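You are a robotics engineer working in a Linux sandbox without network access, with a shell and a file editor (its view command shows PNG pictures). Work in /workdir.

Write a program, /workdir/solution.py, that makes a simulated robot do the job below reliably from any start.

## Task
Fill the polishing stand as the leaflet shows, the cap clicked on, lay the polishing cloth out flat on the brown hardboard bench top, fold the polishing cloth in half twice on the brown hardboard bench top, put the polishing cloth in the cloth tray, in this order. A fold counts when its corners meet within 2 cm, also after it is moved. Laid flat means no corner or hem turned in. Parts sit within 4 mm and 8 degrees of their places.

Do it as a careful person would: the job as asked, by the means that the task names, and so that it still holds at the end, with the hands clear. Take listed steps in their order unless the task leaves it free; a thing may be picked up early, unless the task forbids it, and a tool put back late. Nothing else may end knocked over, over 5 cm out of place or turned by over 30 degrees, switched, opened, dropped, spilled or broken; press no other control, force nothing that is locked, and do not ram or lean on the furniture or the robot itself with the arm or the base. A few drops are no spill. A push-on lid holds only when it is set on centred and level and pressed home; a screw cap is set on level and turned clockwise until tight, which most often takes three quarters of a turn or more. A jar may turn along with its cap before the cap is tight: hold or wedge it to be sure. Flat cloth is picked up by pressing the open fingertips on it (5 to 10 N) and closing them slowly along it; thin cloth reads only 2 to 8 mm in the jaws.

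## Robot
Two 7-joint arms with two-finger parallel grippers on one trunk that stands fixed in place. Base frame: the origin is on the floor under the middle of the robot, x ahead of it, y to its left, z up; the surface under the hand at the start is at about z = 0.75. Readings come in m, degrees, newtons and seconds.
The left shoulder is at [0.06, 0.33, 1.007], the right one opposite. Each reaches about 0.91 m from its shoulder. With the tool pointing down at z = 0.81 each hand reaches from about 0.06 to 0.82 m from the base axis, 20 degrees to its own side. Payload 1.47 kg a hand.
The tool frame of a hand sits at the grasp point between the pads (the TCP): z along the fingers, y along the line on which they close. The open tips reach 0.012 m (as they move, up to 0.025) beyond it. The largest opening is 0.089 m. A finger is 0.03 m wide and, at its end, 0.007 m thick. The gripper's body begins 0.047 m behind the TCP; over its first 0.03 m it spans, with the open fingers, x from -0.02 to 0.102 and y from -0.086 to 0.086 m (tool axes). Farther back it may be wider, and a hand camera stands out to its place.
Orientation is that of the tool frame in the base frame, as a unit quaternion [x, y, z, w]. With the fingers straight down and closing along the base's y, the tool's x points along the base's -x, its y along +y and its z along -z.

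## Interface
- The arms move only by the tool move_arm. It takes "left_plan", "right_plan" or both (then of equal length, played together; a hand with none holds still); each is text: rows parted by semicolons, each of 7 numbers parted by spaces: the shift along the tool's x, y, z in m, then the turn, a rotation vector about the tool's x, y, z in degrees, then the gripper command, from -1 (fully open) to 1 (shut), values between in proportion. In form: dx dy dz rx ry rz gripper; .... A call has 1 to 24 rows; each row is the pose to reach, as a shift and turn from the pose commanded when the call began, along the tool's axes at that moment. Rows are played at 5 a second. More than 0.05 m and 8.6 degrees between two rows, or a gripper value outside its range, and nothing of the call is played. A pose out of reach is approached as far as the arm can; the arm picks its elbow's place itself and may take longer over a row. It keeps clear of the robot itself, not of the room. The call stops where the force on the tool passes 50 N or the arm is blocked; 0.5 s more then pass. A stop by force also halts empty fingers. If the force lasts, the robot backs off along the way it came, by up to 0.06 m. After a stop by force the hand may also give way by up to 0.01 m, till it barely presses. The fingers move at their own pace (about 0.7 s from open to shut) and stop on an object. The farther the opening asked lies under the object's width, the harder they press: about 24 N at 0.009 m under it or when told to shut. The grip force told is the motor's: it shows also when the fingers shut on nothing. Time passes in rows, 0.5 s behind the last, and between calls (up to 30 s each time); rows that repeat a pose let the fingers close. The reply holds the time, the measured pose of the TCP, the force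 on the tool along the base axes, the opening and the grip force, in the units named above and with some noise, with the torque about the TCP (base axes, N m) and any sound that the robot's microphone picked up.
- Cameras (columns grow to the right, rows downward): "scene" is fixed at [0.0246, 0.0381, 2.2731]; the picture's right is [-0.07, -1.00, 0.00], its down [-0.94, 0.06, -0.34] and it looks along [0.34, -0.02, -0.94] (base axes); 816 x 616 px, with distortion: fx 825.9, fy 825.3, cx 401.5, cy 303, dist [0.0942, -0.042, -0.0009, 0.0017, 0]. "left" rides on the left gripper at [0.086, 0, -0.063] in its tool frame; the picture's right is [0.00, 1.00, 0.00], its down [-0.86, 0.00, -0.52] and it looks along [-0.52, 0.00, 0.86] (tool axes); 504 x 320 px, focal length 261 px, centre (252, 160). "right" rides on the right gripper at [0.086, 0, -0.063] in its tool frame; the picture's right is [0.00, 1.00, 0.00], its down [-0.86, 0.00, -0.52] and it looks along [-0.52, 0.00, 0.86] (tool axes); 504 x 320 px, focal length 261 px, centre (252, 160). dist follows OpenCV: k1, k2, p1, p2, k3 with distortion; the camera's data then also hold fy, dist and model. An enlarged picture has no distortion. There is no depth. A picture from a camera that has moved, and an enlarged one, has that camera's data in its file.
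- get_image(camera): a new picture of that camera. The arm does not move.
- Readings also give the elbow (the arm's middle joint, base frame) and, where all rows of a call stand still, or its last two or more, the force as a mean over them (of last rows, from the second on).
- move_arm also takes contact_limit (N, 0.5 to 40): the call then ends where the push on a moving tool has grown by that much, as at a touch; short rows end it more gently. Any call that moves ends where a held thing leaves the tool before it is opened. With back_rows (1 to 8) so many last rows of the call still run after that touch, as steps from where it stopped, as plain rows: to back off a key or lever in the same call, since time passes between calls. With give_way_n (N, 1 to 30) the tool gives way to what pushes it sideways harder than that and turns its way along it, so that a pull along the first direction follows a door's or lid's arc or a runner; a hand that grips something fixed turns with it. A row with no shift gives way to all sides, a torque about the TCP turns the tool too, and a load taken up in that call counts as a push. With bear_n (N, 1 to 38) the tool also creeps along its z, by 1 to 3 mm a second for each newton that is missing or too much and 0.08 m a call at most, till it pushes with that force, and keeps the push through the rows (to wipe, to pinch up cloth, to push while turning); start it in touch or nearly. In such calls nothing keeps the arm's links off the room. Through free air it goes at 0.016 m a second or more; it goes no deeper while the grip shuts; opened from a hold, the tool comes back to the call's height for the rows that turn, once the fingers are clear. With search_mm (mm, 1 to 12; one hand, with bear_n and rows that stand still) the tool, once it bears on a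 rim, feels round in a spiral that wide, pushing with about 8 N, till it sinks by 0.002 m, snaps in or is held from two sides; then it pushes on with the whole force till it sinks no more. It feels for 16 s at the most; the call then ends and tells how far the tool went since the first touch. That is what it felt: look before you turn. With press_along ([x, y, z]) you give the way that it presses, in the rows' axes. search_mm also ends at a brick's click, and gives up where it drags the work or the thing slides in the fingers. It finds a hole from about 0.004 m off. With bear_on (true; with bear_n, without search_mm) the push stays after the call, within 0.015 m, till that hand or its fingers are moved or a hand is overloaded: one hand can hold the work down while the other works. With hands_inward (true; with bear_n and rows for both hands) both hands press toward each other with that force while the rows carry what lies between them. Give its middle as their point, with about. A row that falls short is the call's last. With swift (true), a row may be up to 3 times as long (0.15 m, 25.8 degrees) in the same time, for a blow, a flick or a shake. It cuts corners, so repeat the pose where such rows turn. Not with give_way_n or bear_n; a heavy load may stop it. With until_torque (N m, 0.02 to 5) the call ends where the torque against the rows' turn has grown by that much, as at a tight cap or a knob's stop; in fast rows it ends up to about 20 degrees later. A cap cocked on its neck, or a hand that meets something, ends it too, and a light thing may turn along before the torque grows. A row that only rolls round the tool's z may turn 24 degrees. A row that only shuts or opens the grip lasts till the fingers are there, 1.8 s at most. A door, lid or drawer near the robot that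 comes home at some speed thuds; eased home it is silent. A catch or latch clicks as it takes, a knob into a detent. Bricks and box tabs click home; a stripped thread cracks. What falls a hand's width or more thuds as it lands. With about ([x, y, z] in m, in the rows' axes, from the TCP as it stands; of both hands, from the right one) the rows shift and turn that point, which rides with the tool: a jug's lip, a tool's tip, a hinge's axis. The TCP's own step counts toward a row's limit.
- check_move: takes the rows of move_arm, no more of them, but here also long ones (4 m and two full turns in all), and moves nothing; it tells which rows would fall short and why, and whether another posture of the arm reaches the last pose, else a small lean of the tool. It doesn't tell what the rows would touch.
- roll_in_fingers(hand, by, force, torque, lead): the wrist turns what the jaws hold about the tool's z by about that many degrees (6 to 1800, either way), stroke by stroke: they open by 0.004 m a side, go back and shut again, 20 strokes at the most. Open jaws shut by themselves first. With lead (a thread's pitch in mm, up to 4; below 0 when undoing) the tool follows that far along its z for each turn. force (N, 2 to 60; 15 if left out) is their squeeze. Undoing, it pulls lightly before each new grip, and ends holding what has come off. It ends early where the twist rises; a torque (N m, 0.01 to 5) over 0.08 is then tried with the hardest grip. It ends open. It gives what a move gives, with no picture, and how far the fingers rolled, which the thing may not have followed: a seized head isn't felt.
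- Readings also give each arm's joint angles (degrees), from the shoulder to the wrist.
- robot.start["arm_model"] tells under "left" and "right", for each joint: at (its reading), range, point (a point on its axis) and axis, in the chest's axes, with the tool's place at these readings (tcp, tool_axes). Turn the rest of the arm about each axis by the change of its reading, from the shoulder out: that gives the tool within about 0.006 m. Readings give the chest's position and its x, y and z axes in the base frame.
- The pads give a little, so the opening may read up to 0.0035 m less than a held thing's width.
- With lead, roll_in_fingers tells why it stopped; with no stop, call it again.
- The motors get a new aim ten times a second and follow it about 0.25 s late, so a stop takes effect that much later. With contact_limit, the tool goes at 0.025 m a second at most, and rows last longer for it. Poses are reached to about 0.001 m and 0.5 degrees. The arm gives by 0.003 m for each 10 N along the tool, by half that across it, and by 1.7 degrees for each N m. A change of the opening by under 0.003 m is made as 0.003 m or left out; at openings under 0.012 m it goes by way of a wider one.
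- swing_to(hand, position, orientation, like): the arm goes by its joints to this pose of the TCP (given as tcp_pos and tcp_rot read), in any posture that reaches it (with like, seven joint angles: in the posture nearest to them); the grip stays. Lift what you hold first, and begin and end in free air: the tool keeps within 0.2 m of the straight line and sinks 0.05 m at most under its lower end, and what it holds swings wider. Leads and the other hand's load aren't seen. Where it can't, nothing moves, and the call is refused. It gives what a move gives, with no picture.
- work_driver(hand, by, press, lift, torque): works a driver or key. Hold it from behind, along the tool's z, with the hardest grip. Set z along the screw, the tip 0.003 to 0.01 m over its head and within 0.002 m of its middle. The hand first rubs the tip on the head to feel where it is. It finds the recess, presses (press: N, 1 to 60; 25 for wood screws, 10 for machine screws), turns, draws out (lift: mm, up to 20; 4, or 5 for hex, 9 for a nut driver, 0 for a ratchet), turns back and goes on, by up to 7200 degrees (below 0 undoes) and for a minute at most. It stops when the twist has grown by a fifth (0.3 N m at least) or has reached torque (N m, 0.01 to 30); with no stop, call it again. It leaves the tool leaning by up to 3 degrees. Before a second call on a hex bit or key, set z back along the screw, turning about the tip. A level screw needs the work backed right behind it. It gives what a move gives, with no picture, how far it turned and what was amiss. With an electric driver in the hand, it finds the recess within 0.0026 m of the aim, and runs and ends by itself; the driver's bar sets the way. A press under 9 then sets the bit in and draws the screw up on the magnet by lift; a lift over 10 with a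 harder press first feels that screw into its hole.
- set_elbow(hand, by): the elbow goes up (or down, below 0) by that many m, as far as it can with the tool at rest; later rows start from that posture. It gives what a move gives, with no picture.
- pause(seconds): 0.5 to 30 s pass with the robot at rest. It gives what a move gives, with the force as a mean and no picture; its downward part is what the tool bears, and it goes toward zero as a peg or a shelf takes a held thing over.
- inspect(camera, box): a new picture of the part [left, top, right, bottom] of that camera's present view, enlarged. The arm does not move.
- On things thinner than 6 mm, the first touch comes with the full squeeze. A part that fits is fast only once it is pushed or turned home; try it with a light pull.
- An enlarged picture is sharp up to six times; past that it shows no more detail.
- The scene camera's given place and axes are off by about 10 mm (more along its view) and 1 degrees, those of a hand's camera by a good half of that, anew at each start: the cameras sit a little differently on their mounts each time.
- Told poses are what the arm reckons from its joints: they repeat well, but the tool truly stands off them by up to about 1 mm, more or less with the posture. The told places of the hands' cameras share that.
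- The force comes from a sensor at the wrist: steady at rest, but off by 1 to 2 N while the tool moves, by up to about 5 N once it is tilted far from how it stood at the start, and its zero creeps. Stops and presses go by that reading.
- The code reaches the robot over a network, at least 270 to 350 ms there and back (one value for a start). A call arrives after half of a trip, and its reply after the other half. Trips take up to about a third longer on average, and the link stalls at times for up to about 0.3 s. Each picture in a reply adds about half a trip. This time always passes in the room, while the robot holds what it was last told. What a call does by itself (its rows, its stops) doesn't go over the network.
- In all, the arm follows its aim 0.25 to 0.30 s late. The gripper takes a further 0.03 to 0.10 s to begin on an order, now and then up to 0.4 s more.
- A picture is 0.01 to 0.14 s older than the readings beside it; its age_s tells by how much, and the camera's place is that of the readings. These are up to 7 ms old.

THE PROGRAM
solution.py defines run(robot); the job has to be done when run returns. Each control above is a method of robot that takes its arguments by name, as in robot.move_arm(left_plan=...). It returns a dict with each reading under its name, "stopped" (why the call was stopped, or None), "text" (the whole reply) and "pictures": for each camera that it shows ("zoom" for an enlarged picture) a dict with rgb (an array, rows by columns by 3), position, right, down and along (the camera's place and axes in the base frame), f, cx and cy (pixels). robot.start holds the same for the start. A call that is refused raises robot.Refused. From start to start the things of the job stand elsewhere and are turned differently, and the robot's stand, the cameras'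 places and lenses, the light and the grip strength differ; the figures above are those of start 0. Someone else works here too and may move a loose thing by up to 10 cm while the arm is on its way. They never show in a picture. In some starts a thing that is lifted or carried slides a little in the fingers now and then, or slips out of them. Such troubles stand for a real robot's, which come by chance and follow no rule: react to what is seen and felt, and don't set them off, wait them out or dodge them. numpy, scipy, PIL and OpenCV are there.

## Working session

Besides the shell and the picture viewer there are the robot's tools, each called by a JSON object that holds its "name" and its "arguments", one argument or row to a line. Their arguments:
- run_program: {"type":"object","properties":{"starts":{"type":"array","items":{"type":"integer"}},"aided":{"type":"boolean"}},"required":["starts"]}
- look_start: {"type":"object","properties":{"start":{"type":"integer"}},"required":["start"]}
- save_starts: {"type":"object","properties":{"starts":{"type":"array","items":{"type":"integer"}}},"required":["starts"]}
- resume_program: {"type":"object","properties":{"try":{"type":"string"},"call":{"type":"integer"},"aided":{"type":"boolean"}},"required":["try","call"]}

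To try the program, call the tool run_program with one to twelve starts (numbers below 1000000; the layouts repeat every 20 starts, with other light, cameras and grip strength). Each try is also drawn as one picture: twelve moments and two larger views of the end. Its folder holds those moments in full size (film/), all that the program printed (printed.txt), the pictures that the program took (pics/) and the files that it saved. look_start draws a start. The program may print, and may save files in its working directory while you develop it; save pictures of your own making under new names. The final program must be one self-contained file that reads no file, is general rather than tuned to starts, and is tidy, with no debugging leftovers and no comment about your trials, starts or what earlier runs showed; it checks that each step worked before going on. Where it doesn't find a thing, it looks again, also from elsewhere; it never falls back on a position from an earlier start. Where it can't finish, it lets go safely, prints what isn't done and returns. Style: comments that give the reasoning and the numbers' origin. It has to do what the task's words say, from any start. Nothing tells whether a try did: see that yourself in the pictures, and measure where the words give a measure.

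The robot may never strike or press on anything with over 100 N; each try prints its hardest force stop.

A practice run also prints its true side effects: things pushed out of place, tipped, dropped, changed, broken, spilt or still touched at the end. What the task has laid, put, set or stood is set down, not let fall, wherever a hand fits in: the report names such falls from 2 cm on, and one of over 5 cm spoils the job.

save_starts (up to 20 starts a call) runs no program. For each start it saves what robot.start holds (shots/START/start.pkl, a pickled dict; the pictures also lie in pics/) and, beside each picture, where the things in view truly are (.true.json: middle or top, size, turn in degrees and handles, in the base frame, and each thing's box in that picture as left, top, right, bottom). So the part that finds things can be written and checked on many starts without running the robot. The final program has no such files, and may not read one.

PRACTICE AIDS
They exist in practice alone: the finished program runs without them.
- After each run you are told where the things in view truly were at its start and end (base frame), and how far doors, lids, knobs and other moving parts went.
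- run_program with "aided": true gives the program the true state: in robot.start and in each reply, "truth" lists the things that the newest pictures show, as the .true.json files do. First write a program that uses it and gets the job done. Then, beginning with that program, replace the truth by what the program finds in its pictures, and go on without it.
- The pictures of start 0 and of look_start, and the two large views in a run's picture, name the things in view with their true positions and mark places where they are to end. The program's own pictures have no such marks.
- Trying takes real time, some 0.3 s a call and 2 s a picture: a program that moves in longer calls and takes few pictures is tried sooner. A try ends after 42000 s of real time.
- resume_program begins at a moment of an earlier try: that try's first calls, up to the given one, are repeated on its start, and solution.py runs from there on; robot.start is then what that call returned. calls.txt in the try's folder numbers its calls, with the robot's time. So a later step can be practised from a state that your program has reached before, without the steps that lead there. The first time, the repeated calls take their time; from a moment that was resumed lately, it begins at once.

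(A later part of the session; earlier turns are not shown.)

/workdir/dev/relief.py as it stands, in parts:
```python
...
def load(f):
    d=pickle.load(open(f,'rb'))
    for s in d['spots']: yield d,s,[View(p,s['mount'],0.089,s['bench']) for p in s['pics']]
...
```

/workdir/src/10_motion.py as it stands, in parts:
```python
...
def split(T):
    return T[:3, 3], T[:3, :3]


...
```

{"name": "run_program", "arguments": {
  "starts": [503,505,507,510,511,512,516,518,509,513,504,508]
}}

```text
start 503: the program ran to its end; ended at 1017 s after 441 calls; force stops 0; side effects: none; picture: runs/111_start503/film.png
truly, at the start (base frame, m): compound bar middle [0.377, 0.318, 0.78], turned 40.0 degrees; compound bar middle [0.371, 0.194, 0.78], turned -43.0 degrees; compound bar middle [0.505, 0.622, 0.78], turned 14.0 degrees; compound bar middle [0.426, 0.42, 0.78], turned 31.0 degrees; felt wheel middle [0.303, 0.637, 0.76], turned 72.0 degrees; felt wheel middle [0.313, 0.381, 0.76], turned 169.0 degrees; felt wheel middle [0.434, 0.57, 0.76], turned 46.0 degrees; felt wheel middle [0.439, 0.231, 0.76], turned 81.0 degrees; alloy polish middle [0.341, 0.562, 0.795], turned -25.0 degrees; polish cap middle [0.402, 0.478, 0.758], turned -77.0 degrees; polishing cloth middle [0.417, 0.137, 0.771], its own corners [[0.5, 0.193, 0.751], [0.469, 0.068, 0.751], [0.414, 0.043, 0.751], [0.296, 0.131, 0.764]], 25% lying open; brown hardboard bench top top [0.6, 0.11, 0.75], turned -90.0 degrees; polish tray top [0.542, -0.213, 0.754], turned -96.0 degrees; polishing stand middle [0.535, 0.445, 0.769], turned -90.0 degrees; leaflet middle [0.741, 0.493, 0.883], turned -94.0 degrees; cloth tray middle [0.542, -0.213, 0.765], turned -96.0 degrees
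truly, at the end (base frame, m): compound bar middle [0.571, 0.535, 0.788], turned -2.0 degrees; compound bar middle [0.569, 0.494, 0.788], turned 88.0 degrees; compound bar middle [0.568, 0.452, 0.788], turned 88.0 degrees; compound bar middle [0.567, 0.409, 0.788], turned 88.0 degrees; felt wheel middle [0.5, 0.366, 0.768], turned 40.0 degrees; felt wheel middle [0.505, 0.53, 0.768], turned -168.0 degrees; felt wheel middle [0.503, 0.476, 0.768], turned 20.0 degrees; felt wheel middle [0.501, 0.421, 0.768], turned 29.0 degrees; alloy polish middle [0.564, 0.36, 0.803], turned 3.0 degrees; polish cap middle [0.564, 0.36, 0.844], turned -94.0 degrees; polishing cloth middle [0.554, -0.201, 0.76], its own corners [[0.499, -0.114, 0.756], [0.493, -0.114, 0.758], [0.495, -0.115, 0.76], [0.5, -0.114, 0.755]], 25% lying open; brown hardboard bench top top [0.6, 0.11, 0.75], turned -90.0 degrees; polishing stand middle [0.537, 0.447, 0.769], turned -92.0 degrees; cloth tray middle [0.542, -0.213, 0.765], turned -96.0 degrees; leaflet middle [0.741, 0.493, 0.883], turned -94.0 degrees

start 505: the program ran to its end; ended at 5242 s after 2520 calls; force stops 0; side effects: none; picture: runs/111_start505/film.png
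truly, at the start (base frame, m): compound bar middle [0.476, 0.136, 0.78], turned -154.0 degrees; compound bar middle [0.464, 0.548, 0.78], turned 51.0 degrees; compound bar middle [0.582, 0.198, 0.78], turned 176.0 degrees; compound bar middle [0.34, 0.375, 0.78], turned 147.0 degrees; felt wheel middle [0.39, 0.219, 0.76], turned 108.0 degrees; felt wheel middle [0.314, 0.454, 0.76], turned 84.0 degrees; felt wheel middle [0.457, 0.311, 0.76], turned 75.0 degrees; felt wheel middle [0.385, 0.154, 0.76], turned -176.0 degrees; alloy polish middle [0.416, 0.419, 0.795], turned 104.0 degrees; polish cap middle [0.488, 0.396, 0.758], turned 169.0 degrees; polishing cloth middle [0.559, -0.01, 0.77], its own corners [[0.633, 0.065, 0.751], [0.632, -0.064, 0.751], [0.575, -0.136, 0.769], [0.405, 0.049, 0.751]], 38% lying open; brown hardboard bench top top [0.65, 0.01, 0.75], turned -90.0 degrees; polish tray top [0.486, -0.284, 0.754], turned -73.0 degrees; polishing stand middle [0.585, 0.345, 0.769], turned -90.0 degrees; cloth tray middle [0.486, -0.284, 0.765], turned -73.0 degrees; leaflet middle [0.806, 0.186, 0.883], turned -94.0 degrees
truly, at the end (base frame, m): compound bar middle [0.619, 0.436, 0.788], turned -91.0 degrees; compound bar middle [0.618, 0.393, 0.788], turned 89.0 degrees; compound bar middle [0.618, 0.35, 0.788], turned -91.0 degrees; compound bar middle [0.617, 0.309, 0.788], turned 89.0 degrees; felt wheel middle [0.552, 0.373, 0.768], turned 130.0 degrees; felt wheel middle [0.55, 0.265, 0.768], turned 97.0 degrees; felt wheel middle [0.551, 0.319, 0.768], turned 115.0 degrees; felt wheel middle [0.553, 0.427, 0.768], turned 147.0 degrees; alloy polish middle [0.615, 0.26, 0.803], turned 143.0 degrees; polish cap middle [0.615, 0.26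, 0.844], turned 163.0 degrees; polishing cloth middle [0.492, -0.305, 0.76], its own corners [[0.533, -0.211, 0.767], [0.533, -0.211, 0.755], [0.531, -0.207, 0.756], [0.53, -0.205, 0.761]], 26% lying open; brown hardboard bench top top [0.65, 0.01, 0.75], turned -90.0 degrees; polish tray top [0.493, -0.308, 0.754], turned -73.0 degrees; cloth tray middle [0.493, -0.308, 0.765], turned -73.0 degrees; polishing stand middle [0.586, 0.346, 0.769], turned -91.0 degrees

start 507: the program ran to its end; ended at 6043 s after 2636 calls; force stops 0; side effects: none; picture: runs/111_start507/film.png
truly, at the start (base frame, m): compound bar middle [0.485, 0.385, 0.78], turned -56.0 degrees; compound bar middle [0.446, 0.717, 0.78], turned -19.0 degrees; compound bar middle [0.314, 0.28, 0.78], turned 150.0 degrees; compound bar middle [0.436, 0.546, 0.78], turned -9.0 degrees; felt wheel middle [0.314, 0.473, 0.76], turned 2.0 degrees; felt wheel middle [0.284, 0.585, 0.76], turned -15.0 degrees; felt wheel middle [0.307, 0.703, 0.76], turned -1.0 degrees; felt wheel middle [0.537, 0.319, 0.76], turned -156.0 degrees; alloy polish middle [0.368, 0.538, 0.795], turned -138.0 degrees; polish cap middle [0.404, 0.625, 0.758], turned 141.0 degrees; polishing cloth middle [0.467, 0.185, 0.768], its own corners [[0.57, 0.223, 0.757], [0.56, 0.111, 0.751], [0.467, 0.08, 0.751], [0.322, 0.223, 0.751]], 32% lying open; brown hardboard bench top top [0.6, 0.21, 0.75], turned -90.0 degrees; polish tray top [0.414, -0.181, 0.754], turned -70.0 degrees; cloth tray middle [0.414, -0.181, 0.765], turned -70.0 degrees
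truly, at the end (base frame, m): compound bar middle [0.568, 0.634, 0.788], turned 180.0 degrees; compound bar middle [0.568, 0.593, 0.788], turned 0.0 degrees; compound bar middle [0.567, 0.551, 0.788], turned -90.0 degrees; compound bar middle [0.567, 0.509, 0.788], turned 91.0 degrees; felt wheel middle [0.501, 0.519, 0.768], turned 131.0 degrees; felt wheel middle [0.501, 0.626, 0.768], turned -12.0 degrees; felt wheel middle [0.501, 0.571, 0.768], turned -52.0 degrees; felt wheel middle [0.5, 0.463, 0.768], turned -34.0 degrees; alloy polish middle [0.565, 0.459, 0.803], turned -117.0 degrees; polish cap middle [0.565, 0.459, 0.844], turned 25.0 degrees; polishing cloth middle [0.45, 0.201, 0.752], its own corners [[0.3, 0.364, 0.752], [0.314, 0.07, 0.777], [0.607, 0.039, 0.751], [0.594, 0.342, 0.764]], 98% lying open; brown hardboard bench top top [0.6, 0.21, 0.75], turned -90.0 degrees; polish tray top [0.414, -0.181, 0.754], turned -70.0 degrees; polishing stand middle [0.535, 0.545, 0.769], turned -90.0 degrees; cloth tray middle [0.414, -0.181, 0.765], turned -70.0 degrees; leaflet middle [0.735, 0.508, 0.883], turned -89.0 degrees
Stopped because the cloth would not lie flat and stay folded. Not done: laying the cloth flat, folding it twice, putting it in the tray.

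start 510: the program ran to its end; ended at 875 s after 390 calls; force stops 0; side effects: none; picture: runs/111_start510/film.png
truly, at the start (base frame, m): compound bar middle [0.548, 0.547, 0.78], turned -116.0 degrees; compound bar middle [0.422, 0.277, 0.78], turned -166.0 degrees; compound bar middle [0.479, 0.435, 0.78], turned 55.0 degrees; compound bar middle [0.529, 0.224, 0.78], turned -168.0 degrees; felt wheel middle [0.456, 0.081, 0.76], turned 175.0 degrees; felt wheel middle [0.431, 0.192, 0.76], turned -12.0 degrees; felt wheel middle [0.398, 0.38, 0.76], turned 90.0 degrees; felt wheel middle [0.486, 0.367, 0.76], turned -25.0 degrees; alloy polish middle [0.533, 0.119, 0.795], turned 154.0 degrees; polish cap middle [0.496, 0.583, 0.758], turned -37.0 degrees; polishing cloth middle [0.53, -0.023, 0.768], its own corners [[0.604, 0.062, 0.751], [0.607, -0.072, 0.751], [0.571, -0.126, 0.751], [0.371, -0.007, 0.751]], 36% lying open; brown hardboard bench top top [0.7, 0.01, 0.75], turned -90.0 degrees; polish tray top [0.639, -0.374, 0.754], turned -101.0 degrees; polishing stand middle [0.635, 0.345, 0.769], turned -90.0 degrees
truly, at the end (base frame, m): compound bar middle [0.673, 0.434, 0.788], turned -90.0 degrees; compound bar middle [0.672, 0.392, 0.788], turned -90.0 degrees; compound bar middle [0.673, 0.349, 0.788], turned 90.0 degrees; compound bar middle [0.673, 0.307, 0.788], turned 90.0 degrees; felt wheel middle [0.606, 0.37, 0.768], turned -110.0 degrees; felt wheel middle [0.606, 0.425, 0.768], turned 0.0 degrees; felt wheel middle [0.607, 0.317, 0.768], turned -49.0 degrees; felt wheel middle [0.606, 0.264, 0.768], turned 52.0 degrees; alloy polish middle [0.671, 0.257, 0.803], turned 159.0 degrees; polish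 cap middle [0.671, 0.257, 0.844], turned -59.0 degrees; polishing cloth middle [0.642, -0.37, 0.76], its own corners [[0.585, -0.284, 0.763], [0.587, -0.285, 0.755], [0.583, -0.285, 0.756], [0.582, -0.282, 0.758]], 26% lying open; brown hardboard bench top top [0.7, 0.01, 0.75], turned -90.0 degrees; polish tray top [0.639, -0.374, 0.754], turned -101.0 degrees; cloth tray middle [0.639, -0.374, 0.765], turned -101.0 degrees; polishing stand middle [0.64, 0.344, 0.769], turned -90.0 degrees

start 511: the program ran to its end; ended at 762 s after 379 calls; force stops 0; side effects: none; picture: runs/111_start511/film.png
truly, at the start (base frame, m): compound bar middle [0.473, 0.491, 0.78], turned -85.0 degrees; compound bar middle [0.423, 0.314, 0.78], turned -127.0 degrees; compound bar middle [0.491, 0.552, 0.78], turned 77.0 degrees; compound bar middle [0.547, 0.11, 0.78], turned 89.0 degrees; felt wheel middle [0.472, 0.388, 0.76], turned 21.0 degrees; felt wheel middle [0.398, 0.23, 0.76], turned 30.0 degrees; felt wheel middle [0.501, 0.322, 0.76], turned 135.0 degrees; felt wheel middle [0.42, 0.446, 0.76], turned 78.0 degrees; alloy polish middle [0.496, 0.256, 0.795], turned -126.0 degrees; polish cap middle [0.558, 0.498, 0.758], turned -88.0 degrees; polishing cloth middle [0.62, -0.005, 0.769], its own corners [[0.706, 0.045, 0.751], [0.702, -0.069, 0.751], [0.629, -0.136, 0.757], [0.482, -0.007, 0.751]], 30% lying open; polish tray top [0.563, -0.327, 0.754], turned -82.0 degrees; cloth tray middle [0.563, -0.327, 0.765], turned -82.0 degrees; polishing stand middle [0.635, 0.345, 0.769], turned -90.0 degrees
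truly, at the end (base frame, m): compound bar middle [0.668, 0.437, 0.788], turned -91.0 degrees; compound bar middle [0.667, 0.393, 0.788], turned -91.0 degrees; compound bar middle [0.666, 0.352, 0.788], turned 179.0 degrees; compound bar middle [0.666, 0.309, 0.788], turned 89.0 degrees; felt wheel middle [0.601, 0.373, 0.768], turned 10.0 degrees; felt wheel middle [0.601, 0.428, 0.768], turned 84.0 degrees; felt wheel middle [0.6, 0.32, 0.768], turned 133.0 degrees; felt wheel middle [0.598, 0.266, 0.768], turned -23.0 degrees; alloy polish middle [0.663, 0.26, 0.803], turned -61.0 degrees; polish cap middle [0.663, 0.26, 0.844], turned -109.0 degrees; polishing cloth middle [0.558, -0.308, 0.759], its own corners [[0.615, -0.224, 0.757], [0.617, -0.22, 0.761], [0.61, -0.223, 0.766], [0.614, -0.222, 0.755]], 26% lying open; brown hardboard bench top top [0.7, 0.01, 0.75], turned -90.0 degrees; polish tray top [0.563, -0.327, 0.754], turned -82.0 degrees; cloth tray middle [0.563, -0.327, 0.765], turned -82.0 degrees; polishing stand middle [0.634, 0.346, 0.769], turned -91.0 degrees

start 512: the program ran to its end; ended at 1041 s after 454 calls; force stops 0; side effects: none; picture: runs/111_start512/film.png
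truly, at the start (base frame, m): compound bar middle [0.347, 0.571, 0.78], turned -26.0 degrees; compound bar middle [0.557, 0.21, 0.78], turned 146.0 degrees; compound bar middle [0.43, 0.653, 0.78], turned 96.0 degrees; compound bar middle [0.45, 0.315, 0.78], turned -106.0 degrees; felt wheel middle [0.394, 0.27, 0.76], turned -135.0 degrees; felt wheel middle [0.292, 0.574, 0.76], turned -66.0 degrees; felt wheel middle [0.539, 0.631, 0.76], turned 145.0 degrees; felt wheel middle [0.337, 0.423, 0.76], turned -63.0 degrees; alloy polish middle [0.452, 0.498, 0.795], turned -24.0 degrees; polish cap middle [0.324, 0.228, 0.758], turned 74.0 degrees; polishing cloth middle [0.477, 0.126, 0.769], its own corners [[0.566, 0.188, 0.763], [0.559, 0.083, 0.751], [0.518, 0.03, 0.751], [0.308, 0.136, 0.753]], 32% lying open; brown hardboard bench top top [0.65, 0.11, 0.75], turned -90.0 degrees; polish tray top [0.52, -0.229, 0.754], turned -94.0 degrees; polishing stand middle [0.585, 0.445, 0.769], turned -90.0 degrees; cloth tray middle [0.52, -0.229, 0.765], turned -94.0 degrees
truly, at the end (base frame, m): compound bar middle [0.619, 0.535, 0.788], turned -91.0 degrees; compound bar middle [0.617, 0.494, 0.788], turned 179.0 degrees; compound bar middle [0.617, 0.451, 0.788], turned 179.0 degrees; compound bar middle [0.616, 0.408, 0.788], turned -1.0 degrees; felt wheel middle [0.552, 0.528, 0.768], turned -141.0 degrees; felt wheel middle [0.551, 0.473, 0.768], turned -116.0 degrees; felt wheel middle [0.549, 0.365, 0.768], turned 141.0 degrees; felt wheel middle [0.55, 0.419, 0.768], turned -52.0 degrees; alloy polish middle [0.613, 0.36, 0.803], turned 5.0 degrees; polish cap middle [0.613, 0.36, 0.844], turned 51.0 degrees; polishing cloth middle [0.522, -0.222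, 0.76], its own corners [[0.467, -0.128, 0.761], [0.463, -0.129, 0.757], [0.463, -0.146, 0.767], [0.465, -0.137, 0.761]], 25% lying open; brown hardboard bench top top [0.65, 0.11, 0.75], turned -90.0 degrees; polish tray top [0.52, -0.229, 0.754], turned -94.0 degrees; polishing stand middle [0.585, 0.446, 0.769], turned -91.0 degrees; cloth tray middle [0.52, -0.229, 0.765], turned -94.0 degrees

start 516: the program ran to its end; ended at 1920 s after 907 calls; force stops 0; side effects: none; picture: runs/111_start516/film.png
truly, at the start (base frame, m): compound bar middle [0.287, 0.412, 0.78], turned -179.0 degrees; compound bar middle [0.412, 0.471, 0.78], turned 129.0 degrees; compound bar middle [0.386, 0.231, 0.78], turned 140.0 degrees; compound bar middle [0.311, 0.5, 0.78], turned -69.0 degrees; felt wheel middle [0.466, 0.653, 0.76], turned 145.0 degrees; felt wheel middle [0.344, 0.404, 0.76], turned 27.0 degrees; felt wheel middle [0.42, 0.322, 0.76], turned 64.0 degrees; felt wheel middle [0.332, 0.656, 0.76], turned 108.0 degrees; alloy polish middle [0.426, 0.394, 0.795], turned -75.0 degrees; polish cap middle [0.27, 0.665, 0.758], turned -103.0 degrees; polishing cloth middle [0.484, 0.128, 0.768], its own corners [[0.564, 0.2, 0.751], [0.577, 0.057, 0.751], [0.53, 0.036, 0.753], [0.334, 0.179, 0.751]], 35% lying open; brown hardboard bench top top [0.6, 0.16, 0.75], turned -90.0 degrees; polish tray top [0.396, -0.139, 0.754], turned -82.0 degrees; cloth tray middle [0.396, -0.139, 0.765], turned -82.0 degrees; polishing stand middle [0.535, 0.495, 0.769], turned -90.0 degrees
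truly, at the end (base frame, m): compound bar middle [0.572, 0.587, 0.788], turned 179.0 degrees; compound bar middle [0.572, 0.545, 0.788], turned 179.0 degrees; compound bar middle [0.571, 0.501, 0.788], turned -91.0 degrees; compound bar middle [0.57, 0.461, 0.788], turned -1.0 degrees; felt wheel middle [0.505, 0.578, 0.768], turned 108.0 degrees; felt wheel middle [0.504, 0.47, 0.768], turned -59.0 degrees; felt wheel middle [0.503, 0.416, 0.768], turned 154.0 degrees; felt wheel middle [0.504, 0.525, 0.768], turned 71.0 degrees; alloy polish middle [0.568, 0.411, 0.803], turned -22.0 degrees; polish cap middle [0.568, 0.411, 0.844], turned 149.0 degrees; polishing cloth middle [0.382, -0.129, 0.76], its own corners [[0.434, -0.038, 0.756], [0.431, -0.038, 0.755], [0.432, -0.041, 0.768], [0.434, -0.038, 0.758]], 25% lying open; brown hardboard bench top top [0.6, 0.16, 0.75], turned -90.0 degrees; polish tray top [0.396, -0.139, 0.754], turned -82.0 degrees; polishing stand middle [0.539, 0.497, 0.769], turned -91.0 degrees; cloth tray middle [0.396, -0.139, 0.765], turned -82.0 degrees

start 518: the program ran to its end; ended at 831 s after 373 calls; force stops 0; side effects: none; picture: runs/111_start518/film.png
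truly, at the start (base frame, m): compound bar middle [0.443, 0.394, 0.78], turned 17.0 degrees; compound bar middle [0.586, 0.325, 0.78], turned -77.0 degrees; compound bar middle [0.474, 0.611, 0.78], turned -174.0 degrees; compound bar middle [0.512, 0.411, 0.78], turned 166.0 degrees; felt wheel middle [0.442, 0.526, 0.76], turned 58.0 degrees; felt wheel middle [0.499, 0.347, 0.76], turned 169.0 degrees; felt wheel middle [0.424, 0.323, 0.76], turned -26.0 degrees; felt wheel middle [0.603, 0.251, 0.76], turned 153.0 degrees; alloy polish middle [0.66, 0.639, 0.795], turned -6.0 degrees; polish cap middle [0.41, 0.228, 0.758], turned 149.0 degrees; polishing cloth middle [0.672, 0.131, 0.772], its own corners [[0.751, 0.197, 0.751], [0.739, 0.067, 0.751], [0.703, 0.014, 0.751], [0.519, 0.185, 0.751]], 34% lying open; brown hardboard bench top top [0.75, 0.11, 0.75], turned -90.0 degrees; polish tray top [0.574, -0.254, 0.754], turned -95.0 degrees; cloth tray middle [0.574, -0.254, 0.765], turned -95.0 degrees; polishing stand middle [0.685, 0.445, 0.769], turned -90.0 degrees
truly, at the end (base frame, m): compound bar middle [0.723, 0.533, 0.788], turned 88.0 degrees; compound bar middle [0.721, 0.491, 0.788], turned -2.0 degrees; compound bar middle [0.719, 0.449, 0.788], turned -91.0 degrees; compound bar middle [0.718, 0.407, 0.788], turned -92.0 degrees; felt wheel middle [0.652, 0.419, 0.768], turned 69.0 degrees; felt wheel middle [0.656, 0.526, 0.768], turned 178.0 degrees; felt wheel middle [0.654, 0.472, 0.768], turned -29.0 degrees; felt wheel middle [0.651, 0.364, 0.768], turned 110.0 degrees; alloy polish middle [0.715, 0.358, 0.803], turned 22.0 degrees; polish cap middle [0.715, 0.358, 0.844], turned 163.0 degrees; polishing cloth middle [0.577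, -0.249, 0.76], its own corners [[0.522, -0.155, 0.756], [0.525, -0.166, 0.758], [0.528, -0.164, 0.761], [0.52, -0.156, 0.755]], 25% lying open; brown hardboard bench top top [0.75, 0.11, 0.75], turned -90.0 degrees; polish tray top [0.574, -0.254, 0.754], turned -95.0 degrees; cloth tray middle [0.574, -0.254, 0.765], turned -95.0 degrees

start 509: the program ran to its end; ended at 1364 s after 617 calls; force stops 0; side effects: none; picture: runs/111_start509/film.png
truly, at the start (base frame, m): compound bar middle [0.46, 0.356, 0.78], turned -104.0 degrees; compound bar middle [0.46, 0.477, 0.78], turned -99.0 degrees; compound bar middle [0.506, 0.641, 0.78], turned -2.0 degrees; compound bar middle [0.496, 0.572, 0.78], turned -88.0 degrees; felt wheel middle [0.31, 0.32, 0.76], turned 52.0 degrees; felt wheel middle [0.36, 0.219, 0.76], turned 109.0 degrees; felt wheel middle [0.413, 0.553, 0.76], turned 13.0 degrees; felt wheel middle [0.418, 0.653, 0.76], turned 35.0 degrees; alloy polish middle [0.36, 0.406, 0.795], turned -174.0 degrees; polish cap middle [0.621, 0.308, 0.758], turned -57.0 degrees; polishing cloth middle [0.459, 0.151, 0.768], its own corners [[0.523, 0.228, 0.751], [0.534, 0.099, 0.751], [0.503, 0.04, 0.756], [0.3, 0.167, 0.751]], 38% lying open; brown hardboard bench top top [0.65, 0.16, 0.75], turned -90.0 degrees; polish tray top [0.474, -0.081, 0.754], turned -88.0 degrees; cloth tray middle [0.474, -0.081, 0.765], turned -88.0 degrees
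truly, at the end (base frame, m): compound bar middle [0.625, 0.59, 0.788], turned -92.0 degrees; compound bar middle [0.622, 0.549, 0.788], turned -2.0 degrees; compound bar middle [0.621, 0.505, 0.788], turned 88.0 degrees; compound bar middle [0.619, 0.463, 0.788], turned -2.0 degrees; felt wheel middle [0.552, 0.421, 0.768], turned 88.0 degrees; felt wheel middle [0.556, 0.529, 0.768], turned 79.0 degrees; felt wheel middle [0.554, 0.475, 0.768], turned 19.0 degrees; felt wheel middle [0.558, 0.584, 0.768], turned 28.0 degrees; alloy polish middle [0.616, 0.414, 0.803], turned -130.0 degrees; polish cap middle [0.616, 0.414, 0.844], turned -33.0 degrees; polishing cloth middle [0.472, -0.109, 0.759], its own corners [[0.526, -0.019, 0.758], [0.53, -0.018, 0.755], [0.522, -0.023, 0.763], [0.526, -0.023, 0.76]], 25% lying open; brown hardboard bench top top [0.65, 0.16, 0.75], turned -90.0 degrees; polish tray top [0.474, -0.111, 0.754], turned -86.0 degrees; polishing stand middle [0.589, 0.501, 0.769], turned -92.0 degrees

start 513: the program ran to its end; ended at 2565 s after 1205 calls; force stops 0; side effects: none; picture: runs/111_start513/film.png
truly, at the start (base frame, m): compound bar middle [0.438, 0.307, 0.78], turned -90.0 degrees; compound bar middle [0.347, 0.318, 0.78], turned 100.0 degrees; compound bar middle [0.322, 0.478, 0.78], turned 45.0 degrees; compound bar middle [0.292, 0.403, 0.78], turned -77.0 degrees; felt wheel middle [0.413, 0.559, 0.76], turned -140.0 degrees; felt wheel middle [0.359, 0.641, 0.76], turned 60.0 degrees; felt wheel middle [0.368, 0.38, 0.76], turned 15.0 degrees; felt wheel middle [0.281, 0.314, 0.76], turned 156.0 degrees; alloy polish middle [0.41, 0.486, 0.795], turned -91.0 degrees; polish cap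 middle [0.366, 0.22, 0.758], turned -41.0 degrees; polishing cloth middle [0.433, 0.028, 0.766], its own corners [[0.536, 0.059, 0.751], [0.513, -0.034, 0.751], [0.443, -0.087, 0.751], [0.288, 0.041, 0.751]], 34% lying open; brown hardboard bench top top [0.6, 0.06, 0.75], turned -90.0 degrees; polish tray top [0.465, -0.278, 0.754], turned -63.0 degrees; polishing stand middle [0.535, 0.395, 0.769], turned -90.0 degrees; leaflet middle [0.776, 0.364, 0.883], turned -107.0 degrees; cloth tray middle [0.465, -0.278, 0.765], turned -63.0 degrees
truly, at the end (base frame, m): compound bar middle [0.56, 0.483, 0.788], turned -88.0 degrees; compound bar middle [0.562, 0.441, 0.788], turned -178.0 degrees; compound bar middle [0.563, 0.399, 0.788], turned 92.0 degrees; compound bar middle [0.564, 0.357, 0.788], turned 2.0 degrees; felt wheel middle [0.497, 0.364, 0.768], turned -132.0 degrees; felt wheel middle [0.495, 0.418, 0.768], turned 19.0 degrees; felt wheel middle [0.494, 0.472, 0.768], turned 21.0 degrees; felt wheel middle [0.499, 0.311, 0.768], turned 69.0 degrees; alloy polish middle [0.563, 0.307, 0.803], turned -177.0 degrees; polish cap middle [0.563, 0.307, 0.844], turned -78.0 degrees; polishing cloth middle [0.468, -0.278, 0.759], its own corners [[0.509, -0.18, 0.756], [0.501, -0.184, 0.759], [0.501, -0.185, 0.77], [0.507, -0.179, 0.755]], 27% lying open; brown hardboard bench top top [0.6, 0.06, 0.75], turned -90.0 degrees; polish tray top [0.473, -0.29, 0.754], turned -62.0 degrees; polishing stand middle [0.531, 0.393, 0.769], turned -88.0 degrees; cloth tray middle [0.473, -0.29, 0.765], turned -62.0 degrees

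start 504: the program ran to its end; ended at 872 s after 383 calls; force stops 0; side effects: none; picture: runs/111_start504/film.png
truly, at the start (base frame, m): compound bar middle [0.535, 0.431, 0.78], turned 11.0 degrees; compound bar middle [0.511, 0.178, 0.78], turned 107.0 degrees; compound bar middle [0.482, 0.462, 0.78], turned 161.0 degrees; compound bar middle [0.547, 0.593, 0.78], turned 132.0 degrees; felt wheel middle [0.382, 0.402, 0.76], turned -179.0 degrees; felt wheel middle [0.622, 0.232, 0.76], turned 112.0 degrees; felt wheel middle [0.452, 0.255, 0.76], turned -80.0 degrees; felt wheel middle [0.378, 0.173, 0.76], turned 38.0 degrees; alloy polish middle [0.353, 0.624, 0.795], turned -27.0 degrees; polish cap middle [0.43, 0.508, 0.758], turned 141.0 degrees; polishing cloth middle [0.555, 0.031, 0.765], its own corners [[0.668, 0.053, 0.751], [0.664, -0.047, 0.751], [0.544, -0.092, 0.756], [0.413, 0.08, 0.751]], 38% lying open; brown hardboard bench top top [0.7, 0.06, 0.75], turned -90.0 degrees; polish tray top [0.619, -0.285, 0.754], turned -111.0 degrees; polishing stand middle [0.635, 0.395, 0.769], turned -90.0 degrees; cloth tray middle [0.619, -0.285, 0.765], turned -111.0 degrees
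truly, at the end (base frame, m): compound bar middle [0.677, 0.483, 0.788], turned -4.0 degrees; compound bar middle [0.674, 0.439, 0.788], turned -94.0 degrees; compound bar middle [0.67, 0.399, 0.788], turned -95.0 degrees; compound bar middle [0.668, 0.355, 0.788], turned 176.0 degrees; felt wheel middle [0.602, 0.369, 0.768], turned -148.0 degrees; felt wheel middle [0.599, 0.316, 0.768], turned 98.0 degrees; felt wheel middle [0.605, 0.424, 0.768], turned -67.0 degrees; felt wheel middle [0.61, 0.478, 0.768], turned 58.0 degrees; alloy polish middle [0.663, 0.307, 0.803], turned -135.0 degrees; polish cap middle [0.663, 0.307, 0.844], turned 113.0 degrees; polishing cloth middle [0.622, -0.281, 0.76], its own corners [[0.599, -0.178, 0.756], [0.596, -0.182, 0.758], [0.595, -0.185, 0.767], [0.597, -0.178, 0.755]], 25% lying open; brown hardboard bench top top [0.7, 0.06, 0.75], turned -90.0 degrees; polish tray top [0.619, -0.285, 0.754], turned -111.0 degrees; polishing stand middle [0.638, 0.395, 0.769], turned -94.0 degrees; cloth tray middle [0.619, -0.285, 0.765], turned -111.0 degrees

start 508: the program ran to its end; ended at 1528 s after 648 calls; force stops 0; side effects: none; picture: runs/111_start508/film.png
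truly, at the start (base frame, m): compound bar middle [0.407, 0.577, 0.78], turned -81.0 degrees; compound bar middle [0.487, 0.552, 0.78], turned 59.0 degrees; compound bar middle [0.435, 0.62, 0.78], turned 92.0 degrees; compound bar middle [0.397, 0.401, 0.78], turned -20.0 degrees; felt wheel middle [0.393, 0.299, 0.76], turned -91.0 degrees; felt wheel middle [0.611, 0.309, 0.76], turned 108.0 degrees; felt wheel middle [0.53, 0.635, 0.76], turned -146.0 degrees; felt wheel middle [0.496, 0.415, 0.76], turned 5.0 degrees; alloy polish middle [0.52, 0.774, 0.795], turned 166.0 degrees; polish cap middle [0.497, 0.486, 0.758], turned -84.0 degrees; polishing cloth middle [0.531, 0.241, 0.773], its own corners [[0.626, 0.276, 0.751], [0.586, 0.175, 0.751], [0.517, 0.133, 0.751], [0.406, 0.276, 0.751]], 29% lying open; brown hardboard bench top top [0.7, 0.21, 0.75], turned -90.0 degrees; polish tray top [0.46, -0.071, 0.754], turned -92.0 degrees; polishing stand middle [0.635, 0.545, 0.769], turned -90.0 degrees; cloth tray middle [0.46, -0.071, 0.765], turned -92.0 degrees
truly, at the end (base frame, m): compound bar middle [0.67, 0.639, 0.788], turned -91.0 degrees; compound bar middle [0.67, 0.597, 0.788], turned 89.0 degrees; compound bar middle [0.668, 0.555, 0.788], turned 179.0 degrees; compound bar middle [0.668, 0.512, 0.788], turned 89.0 degrees; felt wheel middle [0.603, 0.577, 0.768], turned -127.0 degrees; felt wheel middle [0.601, 0.468, 0.768], turned 155.0 degrees; felt wheel middle [0.602, 0.523, 0.768], turned -127.0 degrees; felt wheel middle [0.604, 0.631, 0.768], turned 25.0 degrees; alloy polish middle [0.666, 0.463, 0.803], turned -174.0 degrees; polish cap middle [0.666, 0.463, 0.844], turned -89.0 degrees; polishing cloth middle [0.457,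 -0.09, 0.76], its own corners [[0.52, -0.005, 0.756], [0.523, -0.006, 0.755], [0.516, -0.009, 0.761], [0.519, -0.01, 0.758]], 26% lying open; brown hardboard bench top top [0.7, 0.21, 0.75], turned -90.0 degrees; polish tray top [0.459, -0.095, 0.754], turned -92.0 degrees; polishing stand middle [0.637, 0.549, 0.769], turned -91.0 degrees
```

```bash
cd /workdir; python3 - <<'E'
import numpy as np, itertools
C={503:[[0.499,-0.114,0.756],[0.493,-0.114,0.758],[0.495,-0.115,0.76],[0.5,-0.114,0.755]],
505:[[0.533,-0.211,0.767],[0.533,-0.211,0.755],[0.531,-0.207,0.756],[0.53,-0.205,0.761]],
510:[[0.585,-0.284,0.763],[0.587,-0.285,0.755],[0.583,-0.285,0.756],[0.582,-0.282,0.758]],
511:[[0.615,-0.224,0.757],[0.617,-0.22,0.761],[0.61,-0.223,0.766],[0.614,-0.222,0.755]],
512:[[0.467,-0.128,0.761],[0.463,-0.129,0.757],[0.463,-0.146,0.767],[0.465,-0.137,0.761]],
516:[[0.434,-0.038,0.756],[0.431,-0.038,0.755],[0.432,-0.041,0.768],[0.434,-0.038,0.758]],
518:[[0.522,-0.155,0.756],[0.525,-0.166,0.758],[0.528,-0.164,0.761],[0.52,-0.156,0.755]],
509:[[0.526,-0.019,0.758],[0.53,-0.018,0.755],[0.522,-0.023,0.763],[0.526,-0.023,0.76]],
513:[[0.509,-0.18,0.756],[0.501,-0.184,0.759],[0.501,-0.185,0.77],[0.507,-0.179,0.755]],
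504:[[0.599,-0.178,0.756],[0.596,-0.182,0.758],[0.595,-0.185,0.767],[0.597,-0.178,0.755]],
508:[[0.52,-0.005,0.756],[0.523,-0.006,0.755],[0.516,-0.009,0.761],[0.519,-0.01,0.758]]}
print({k:round(1000*max(np.linalg.norm(np.subtract(a,b)) for a,b in itertools.combinations(c,2)),1) for k,c in C.items()})
E
cat > dev/story.py <<'E'
import sys,glob,json,os,numpy as np,cv2
from PIL import Image, ImageDraw
d=sys.argv[1]; lo,hi=int(sys.argv[2]),int(sys.argv[3]); S=int(sys.argv[4]) if len(sys.argv)>4 else 130
clock={int(l.split()[0]):float(l.split()[1]) for l in open(d+'/calls.txt') if l.split()[0].isdigit()}
fs=sorted(glob.glob(d+'/pics/*_right.png'),key=lambda f:int(os.path.basename(f).split('_')[0])); T=[]; c=None
for f in fs:
    n=int(os.path.basename(f).split('_')[0])
    if not lo<=n<=hi: continue
    j=json.load(open(f[:-4]+'.json'))
    if not 1.14<j['position'][2]<1.26: continue
    im=cv2.imread(f)[...,::-1]
    if c is None: c=np.array([float(sys.argv[5]),float(sys.argv[6])])
    g=np.linspace(0.24,-0.24,S); P=np.stack([c[0]+g[:,None]+0*g,c[1]+g[None,:]+0*g[:,None],np.full((S,S),0.752)],-1)-j['position']
    z=P@j['along']; u=j['cx']+j['f']*(P@j['right'])/z; v=j['cy']+j['f']*(P@j['down'])/z
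    t=Image.fromarray(cv2.remap(np.ascontiguousarray(im),u.astype('f4'),v.astype('f4'),cv2.INTER_AREA))
    ImageDraw.Draw(t).text((2,1),'%d %ds'%(n,clock.get(n,0)),fill=(255,255,255)); T.append(t)
W=1950//S; M=Image.new('RGB',(S*W,S*((len(T)+W-1)//W)))
for i,t in enumerate(T): M.paste(t,(S*(i%W),S*(i//W)))
M.save('/tmp/story.png'); print(len(T),M.size)
E
python3 dev/story.py runs/111_start507 0 3000 130 0.44 0.2
```

```text
{503: np.float64(7.6), 505: np.float64(12.0), 510: np.float64(8.3), 511: np.float64(11.7), 512: np.float64(19.7), 516: np.float64(13.4), 518: np.float64(12.8), 509: np.float64(12.4), 513: np.float64(17.2), 504: np.float64(14.0), 508: np.float64(9.7)}
130 (1950, 1170)
```

View /tmp/story.png

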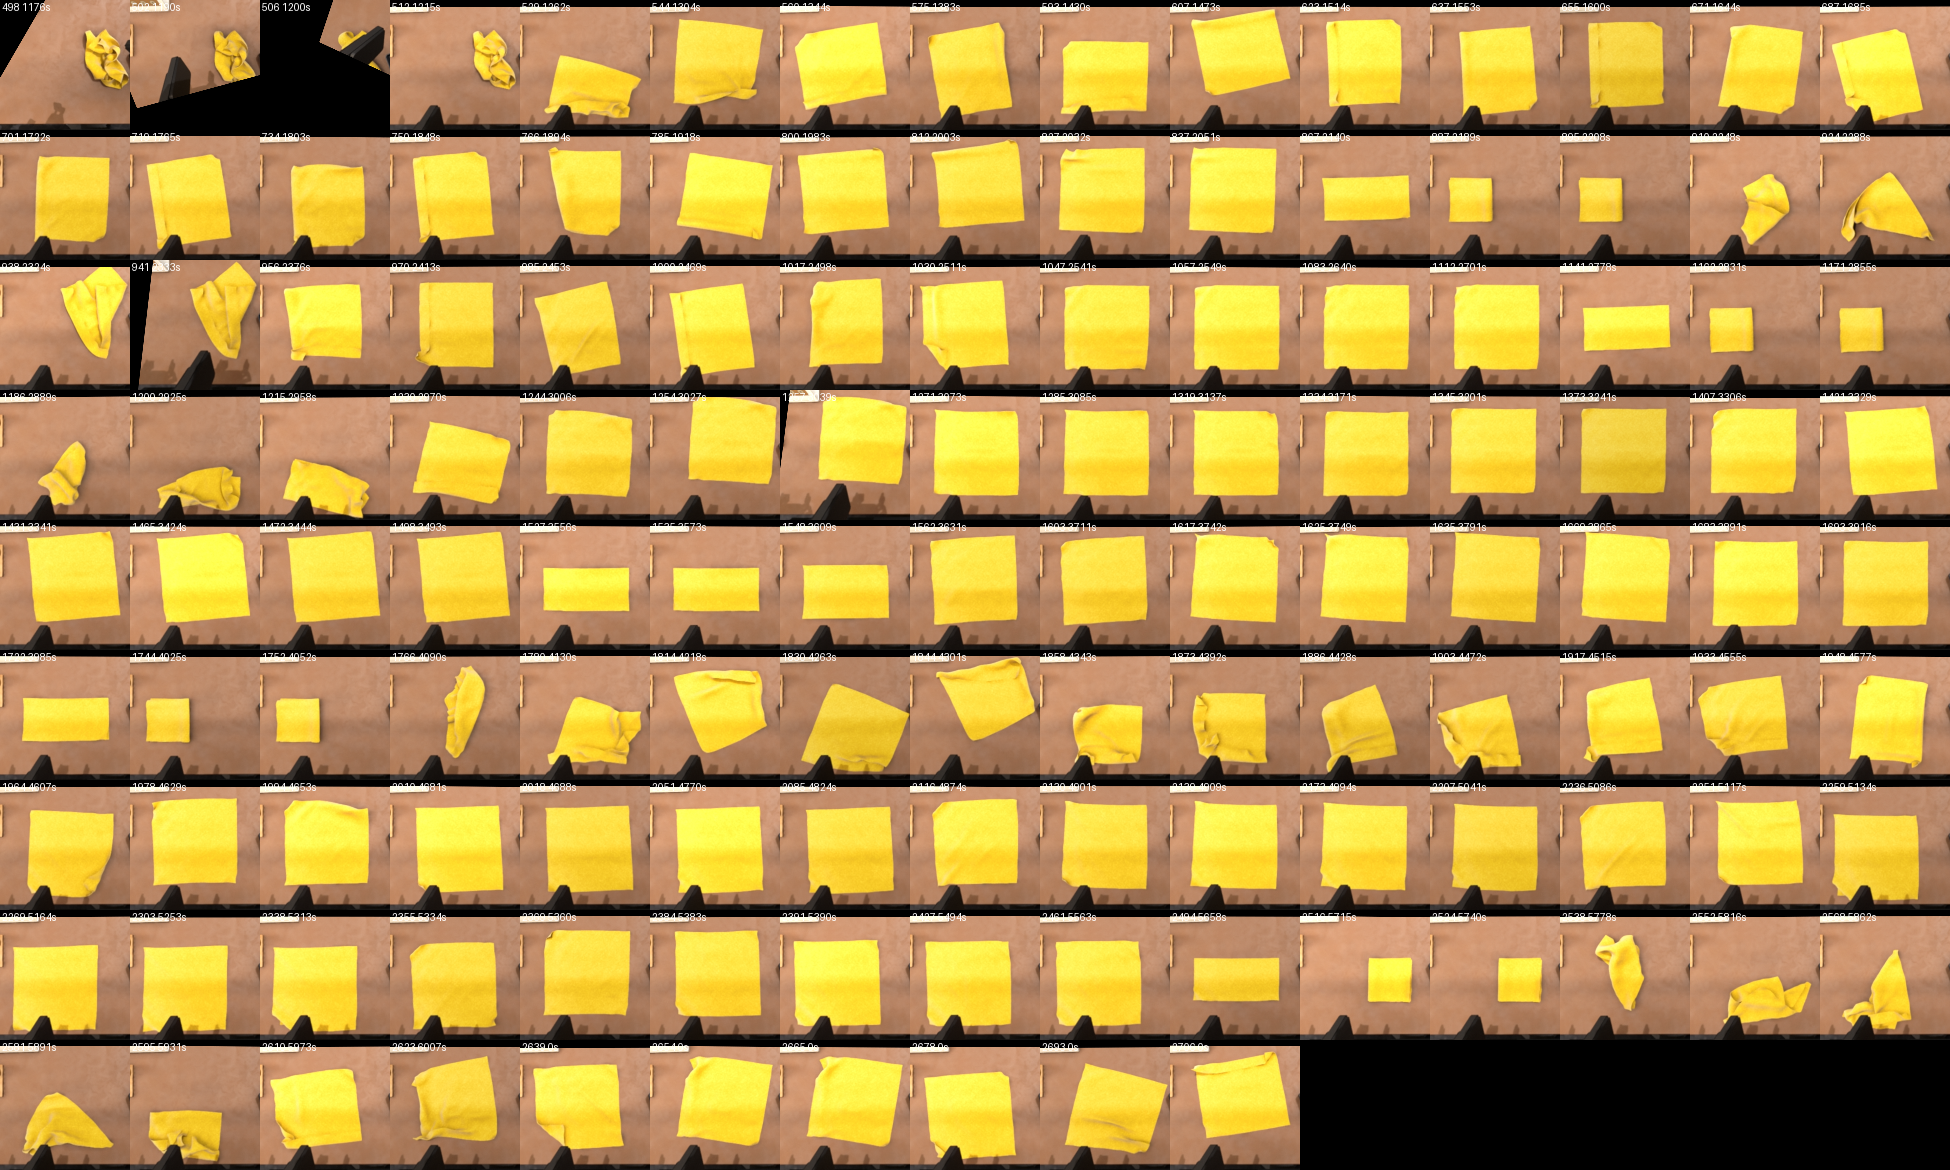

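```bash
cd /workdir; sed -n 1,79p src/71_corners.py; grep -n 'def is_folded' -A14 src/50_outline.py; python3 - <<'E'
import glob,os
from PIL import Image, ImageDraw
d='runs/111_start507'; T=[]
for a,b in((887,895),(1162,1171),(1744,1752),(2516,2524)):
    for f in sorted(glob.glob(d+'/pics/*_zoom.png'),key=lambda f:int(os.path.basename(f).split('_')[0])):
        n=int(os.path.basename(f).split('_')[0])
        if a<n<b:
            im=Image.open(f).convert('RGB'); print(n,im.size,end='; '); im=im.resize((400,400*im.size[1]//im.size[0])); ImageDraw.Draw(im).text((3,3),str(n)); T.append(im)
M=Image.new('RGB',(1200,400*((len(T)+2)//3)))
for i,t in enumerate(T): M.paste(t,(400*(i%3),400*(i//3)))
M.save('/tmp/z.png')
E
```

```text
# ----------------------------------------------------------------------------
# The cloth's corners
# ----------------------------------------------------------------------------

# A corner that has lain creased keeps a curl. Pointing down it is rolled under when its layer is laid
# down, and pointing up it stands off from the others; the outline shows neither.
SLIGHT_CURL = 0.0085    # a higher tip of the flat cloth is bent back before folding
RUCKS = (0.045, 0.066)  # the openings for that: for a short curl first, then for a long one
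STEEP_CURL = 0.012      # a higher one would part the corners in the second fold
STACK_CURL = 0.0175     # the folded cloth's top tip may stand so high and still meet the bottom one


def weave(view, xy, z):
    """A picture's detail of about a millimetre, with even contrast."""
    millimetre = 0.001 * view.f / np.linalg.norm(view.place - at(xy, z))

    def smooth(image, size):
        return cv2.GaussianBlur(image, (0, 0), size * millimetre)

    grey = np.log(view.rgb.astype(np.float32) + 8).mean(axis=2)
    detail = smooth(grey, 0.4) - smooth(grey, 2)
    return detail / np.sqrt(smooth(detail ** 2, 1.5) + 1e-6)


def tip_height(views, corner, out, z, depth):
    """How high the cloth's tip stands that lies at most `depth` behind a corner of the outline.

    At each place the cloth has the height at which three views agree best about its weave.
    """
    chart = Chart(corner - 0.01 * out - 0.035, corner - 0.01 * out + 0.035, 0.0005)
    heights, weaves, agreement = np.arange(-0.004, 0.04, 0.001), [weave(view, corner, z) for view in views], []
    for height in heights:
        points = chart.points(z + height)
        samples = [view.sample(image, points) for view, image in zip(views, weaves)]
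        cloth = np.min([view.sample(view.mask("yellow"), points) for view in views], axis=0) > 0.5
        agreement.append(cloth * cv2.GaussianBlur(sum(a * b for a, b in itertools.combinations(samples, 2)) / 3, (0, 0), 4))
    relief = np.where(np.max(agreement, axis=0) > 0.33, heights[np.argmax(agreement, axis=0)], -1.0)
    # False matches make specks of under 2.5 mm. Waves in the hems lie further in than the tip.
    relief, along = ndimage.grey_opening(relief, size=(5, 5)), (chart.points(z)[..., :2] - corner) @ out
    return max(0.0, relief.flat[np.argmax(relief + 0.7 * along - (along < -depth))])


class Corners:
    """Looks closely at the corners, and bends back those that curl."""

    def __init__(self, place):
        self.place, self.hands, self.rig, self.z = place, place.hands, place.rig, place.z

    def heights(self, outline, corners, level, depth):
        """The heights of some tips, from enlarged views where the nearer hand's camera is and at two places beside that."""
        arm = min(self.rig.arms, key=lambda arm: math.dist(arm.p[:2], np.mean(corners, axis=0)))
        start, outward, views = arm.p, Y if arm is self.rig.left else -Y, []
        for shift in (0 * X, 0.07 * X + 0.06 * outward, 0.01 * X + 0.13 * outward):
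            if shift.any():
                self.rig.go(arm, start + at(shift, 0), step=0.03)
            views.append([self.rig.zoom(arm, at(xy, level + 0.01)) for xy in corners])
        self.spy(outline, arm, corners, views)  #D
        return [tip_height(triple, xy, outline.outward(xy), level, depth) for xy, triple in zip(corners, zip(*views))]

    def spy(self, *a):  #D
        pass  #D

    def curls(self, outline):
        """The flat cloth's corners, each with its tip's height."""
        quad = sorted(outline.quad, key=lambda xy: -xy[1])
        curls = [curl for side in (quad[:2], quad[2:]) for curl in zip(side, self.heights(outline, side, self.z, 0.014))]
        log("  tips", *["%s %.0f" % ((1000 * (xy - outline.middle)).round(), 1000 * h) for xy, h in curls])  #D
        return curls

    def top_tip(self, outline, out, level):
        """The height of the top layer's tip at that corner of the folded cloth which lies toward `out`."""
        height, = self.heights(outline, [max(outline.box, key=lambda xy: xy @ out)], level, 0.04)
        log("  top tip %.0f" % (1000 * height))  #D
        return height

    def meet(self, outline, level):
        """Whether the cloth is folded twice with its four corners together, seen from above and in height."""
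        return outline.is_folded(2) and self.top_tip(outline, -self.place.heart, level) < STACK_CURL

128:    def is_folded(self, times):
129-        """Whether the outline is the half or the quarter of the square that folds with meeting corners give."""
130-        short, long = sorted(self.axes(X)[2:])
131-        return (self.whole and abs(self.share * 2 ** times - 1.03) < 0.09
132-                and short < 0.172 and long < (0.335 if times == 1 else 0.178))
133-
134-    def extent(self, origin, toward, width, percentile=50):
135-        """How far the cloth reaches from a point on it, measured over some width."""
136-        ahead, aside = (self.points - origin) @ toward, (self.points - origin) @ left_of(toward)
137-        ahead = ahead[(ahead > 0) & (np.abs(aside) < width / 2)]
138-        return np.percentile(ahead, percentile) if len(ahead) else 0.0
139-
140-    def hem_near(self, corner, along, inward, inset):
141-        """Where a finger that comes from outside meets the hem that runs `along` from a corner."""
142-        inside = corner + inset * along + 0.02 * inward
888 (504, 320); 890 (504, 320); 892 (504, 320); 1163 (504, 320); 1166 (504, 320); 1168 (504, 320); 1745 (504, 320); 1747 (504, 320); 1749 (504, 320); 2517 (504, 320); 2519 (504, 320); 2521 (504, 320); 
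```

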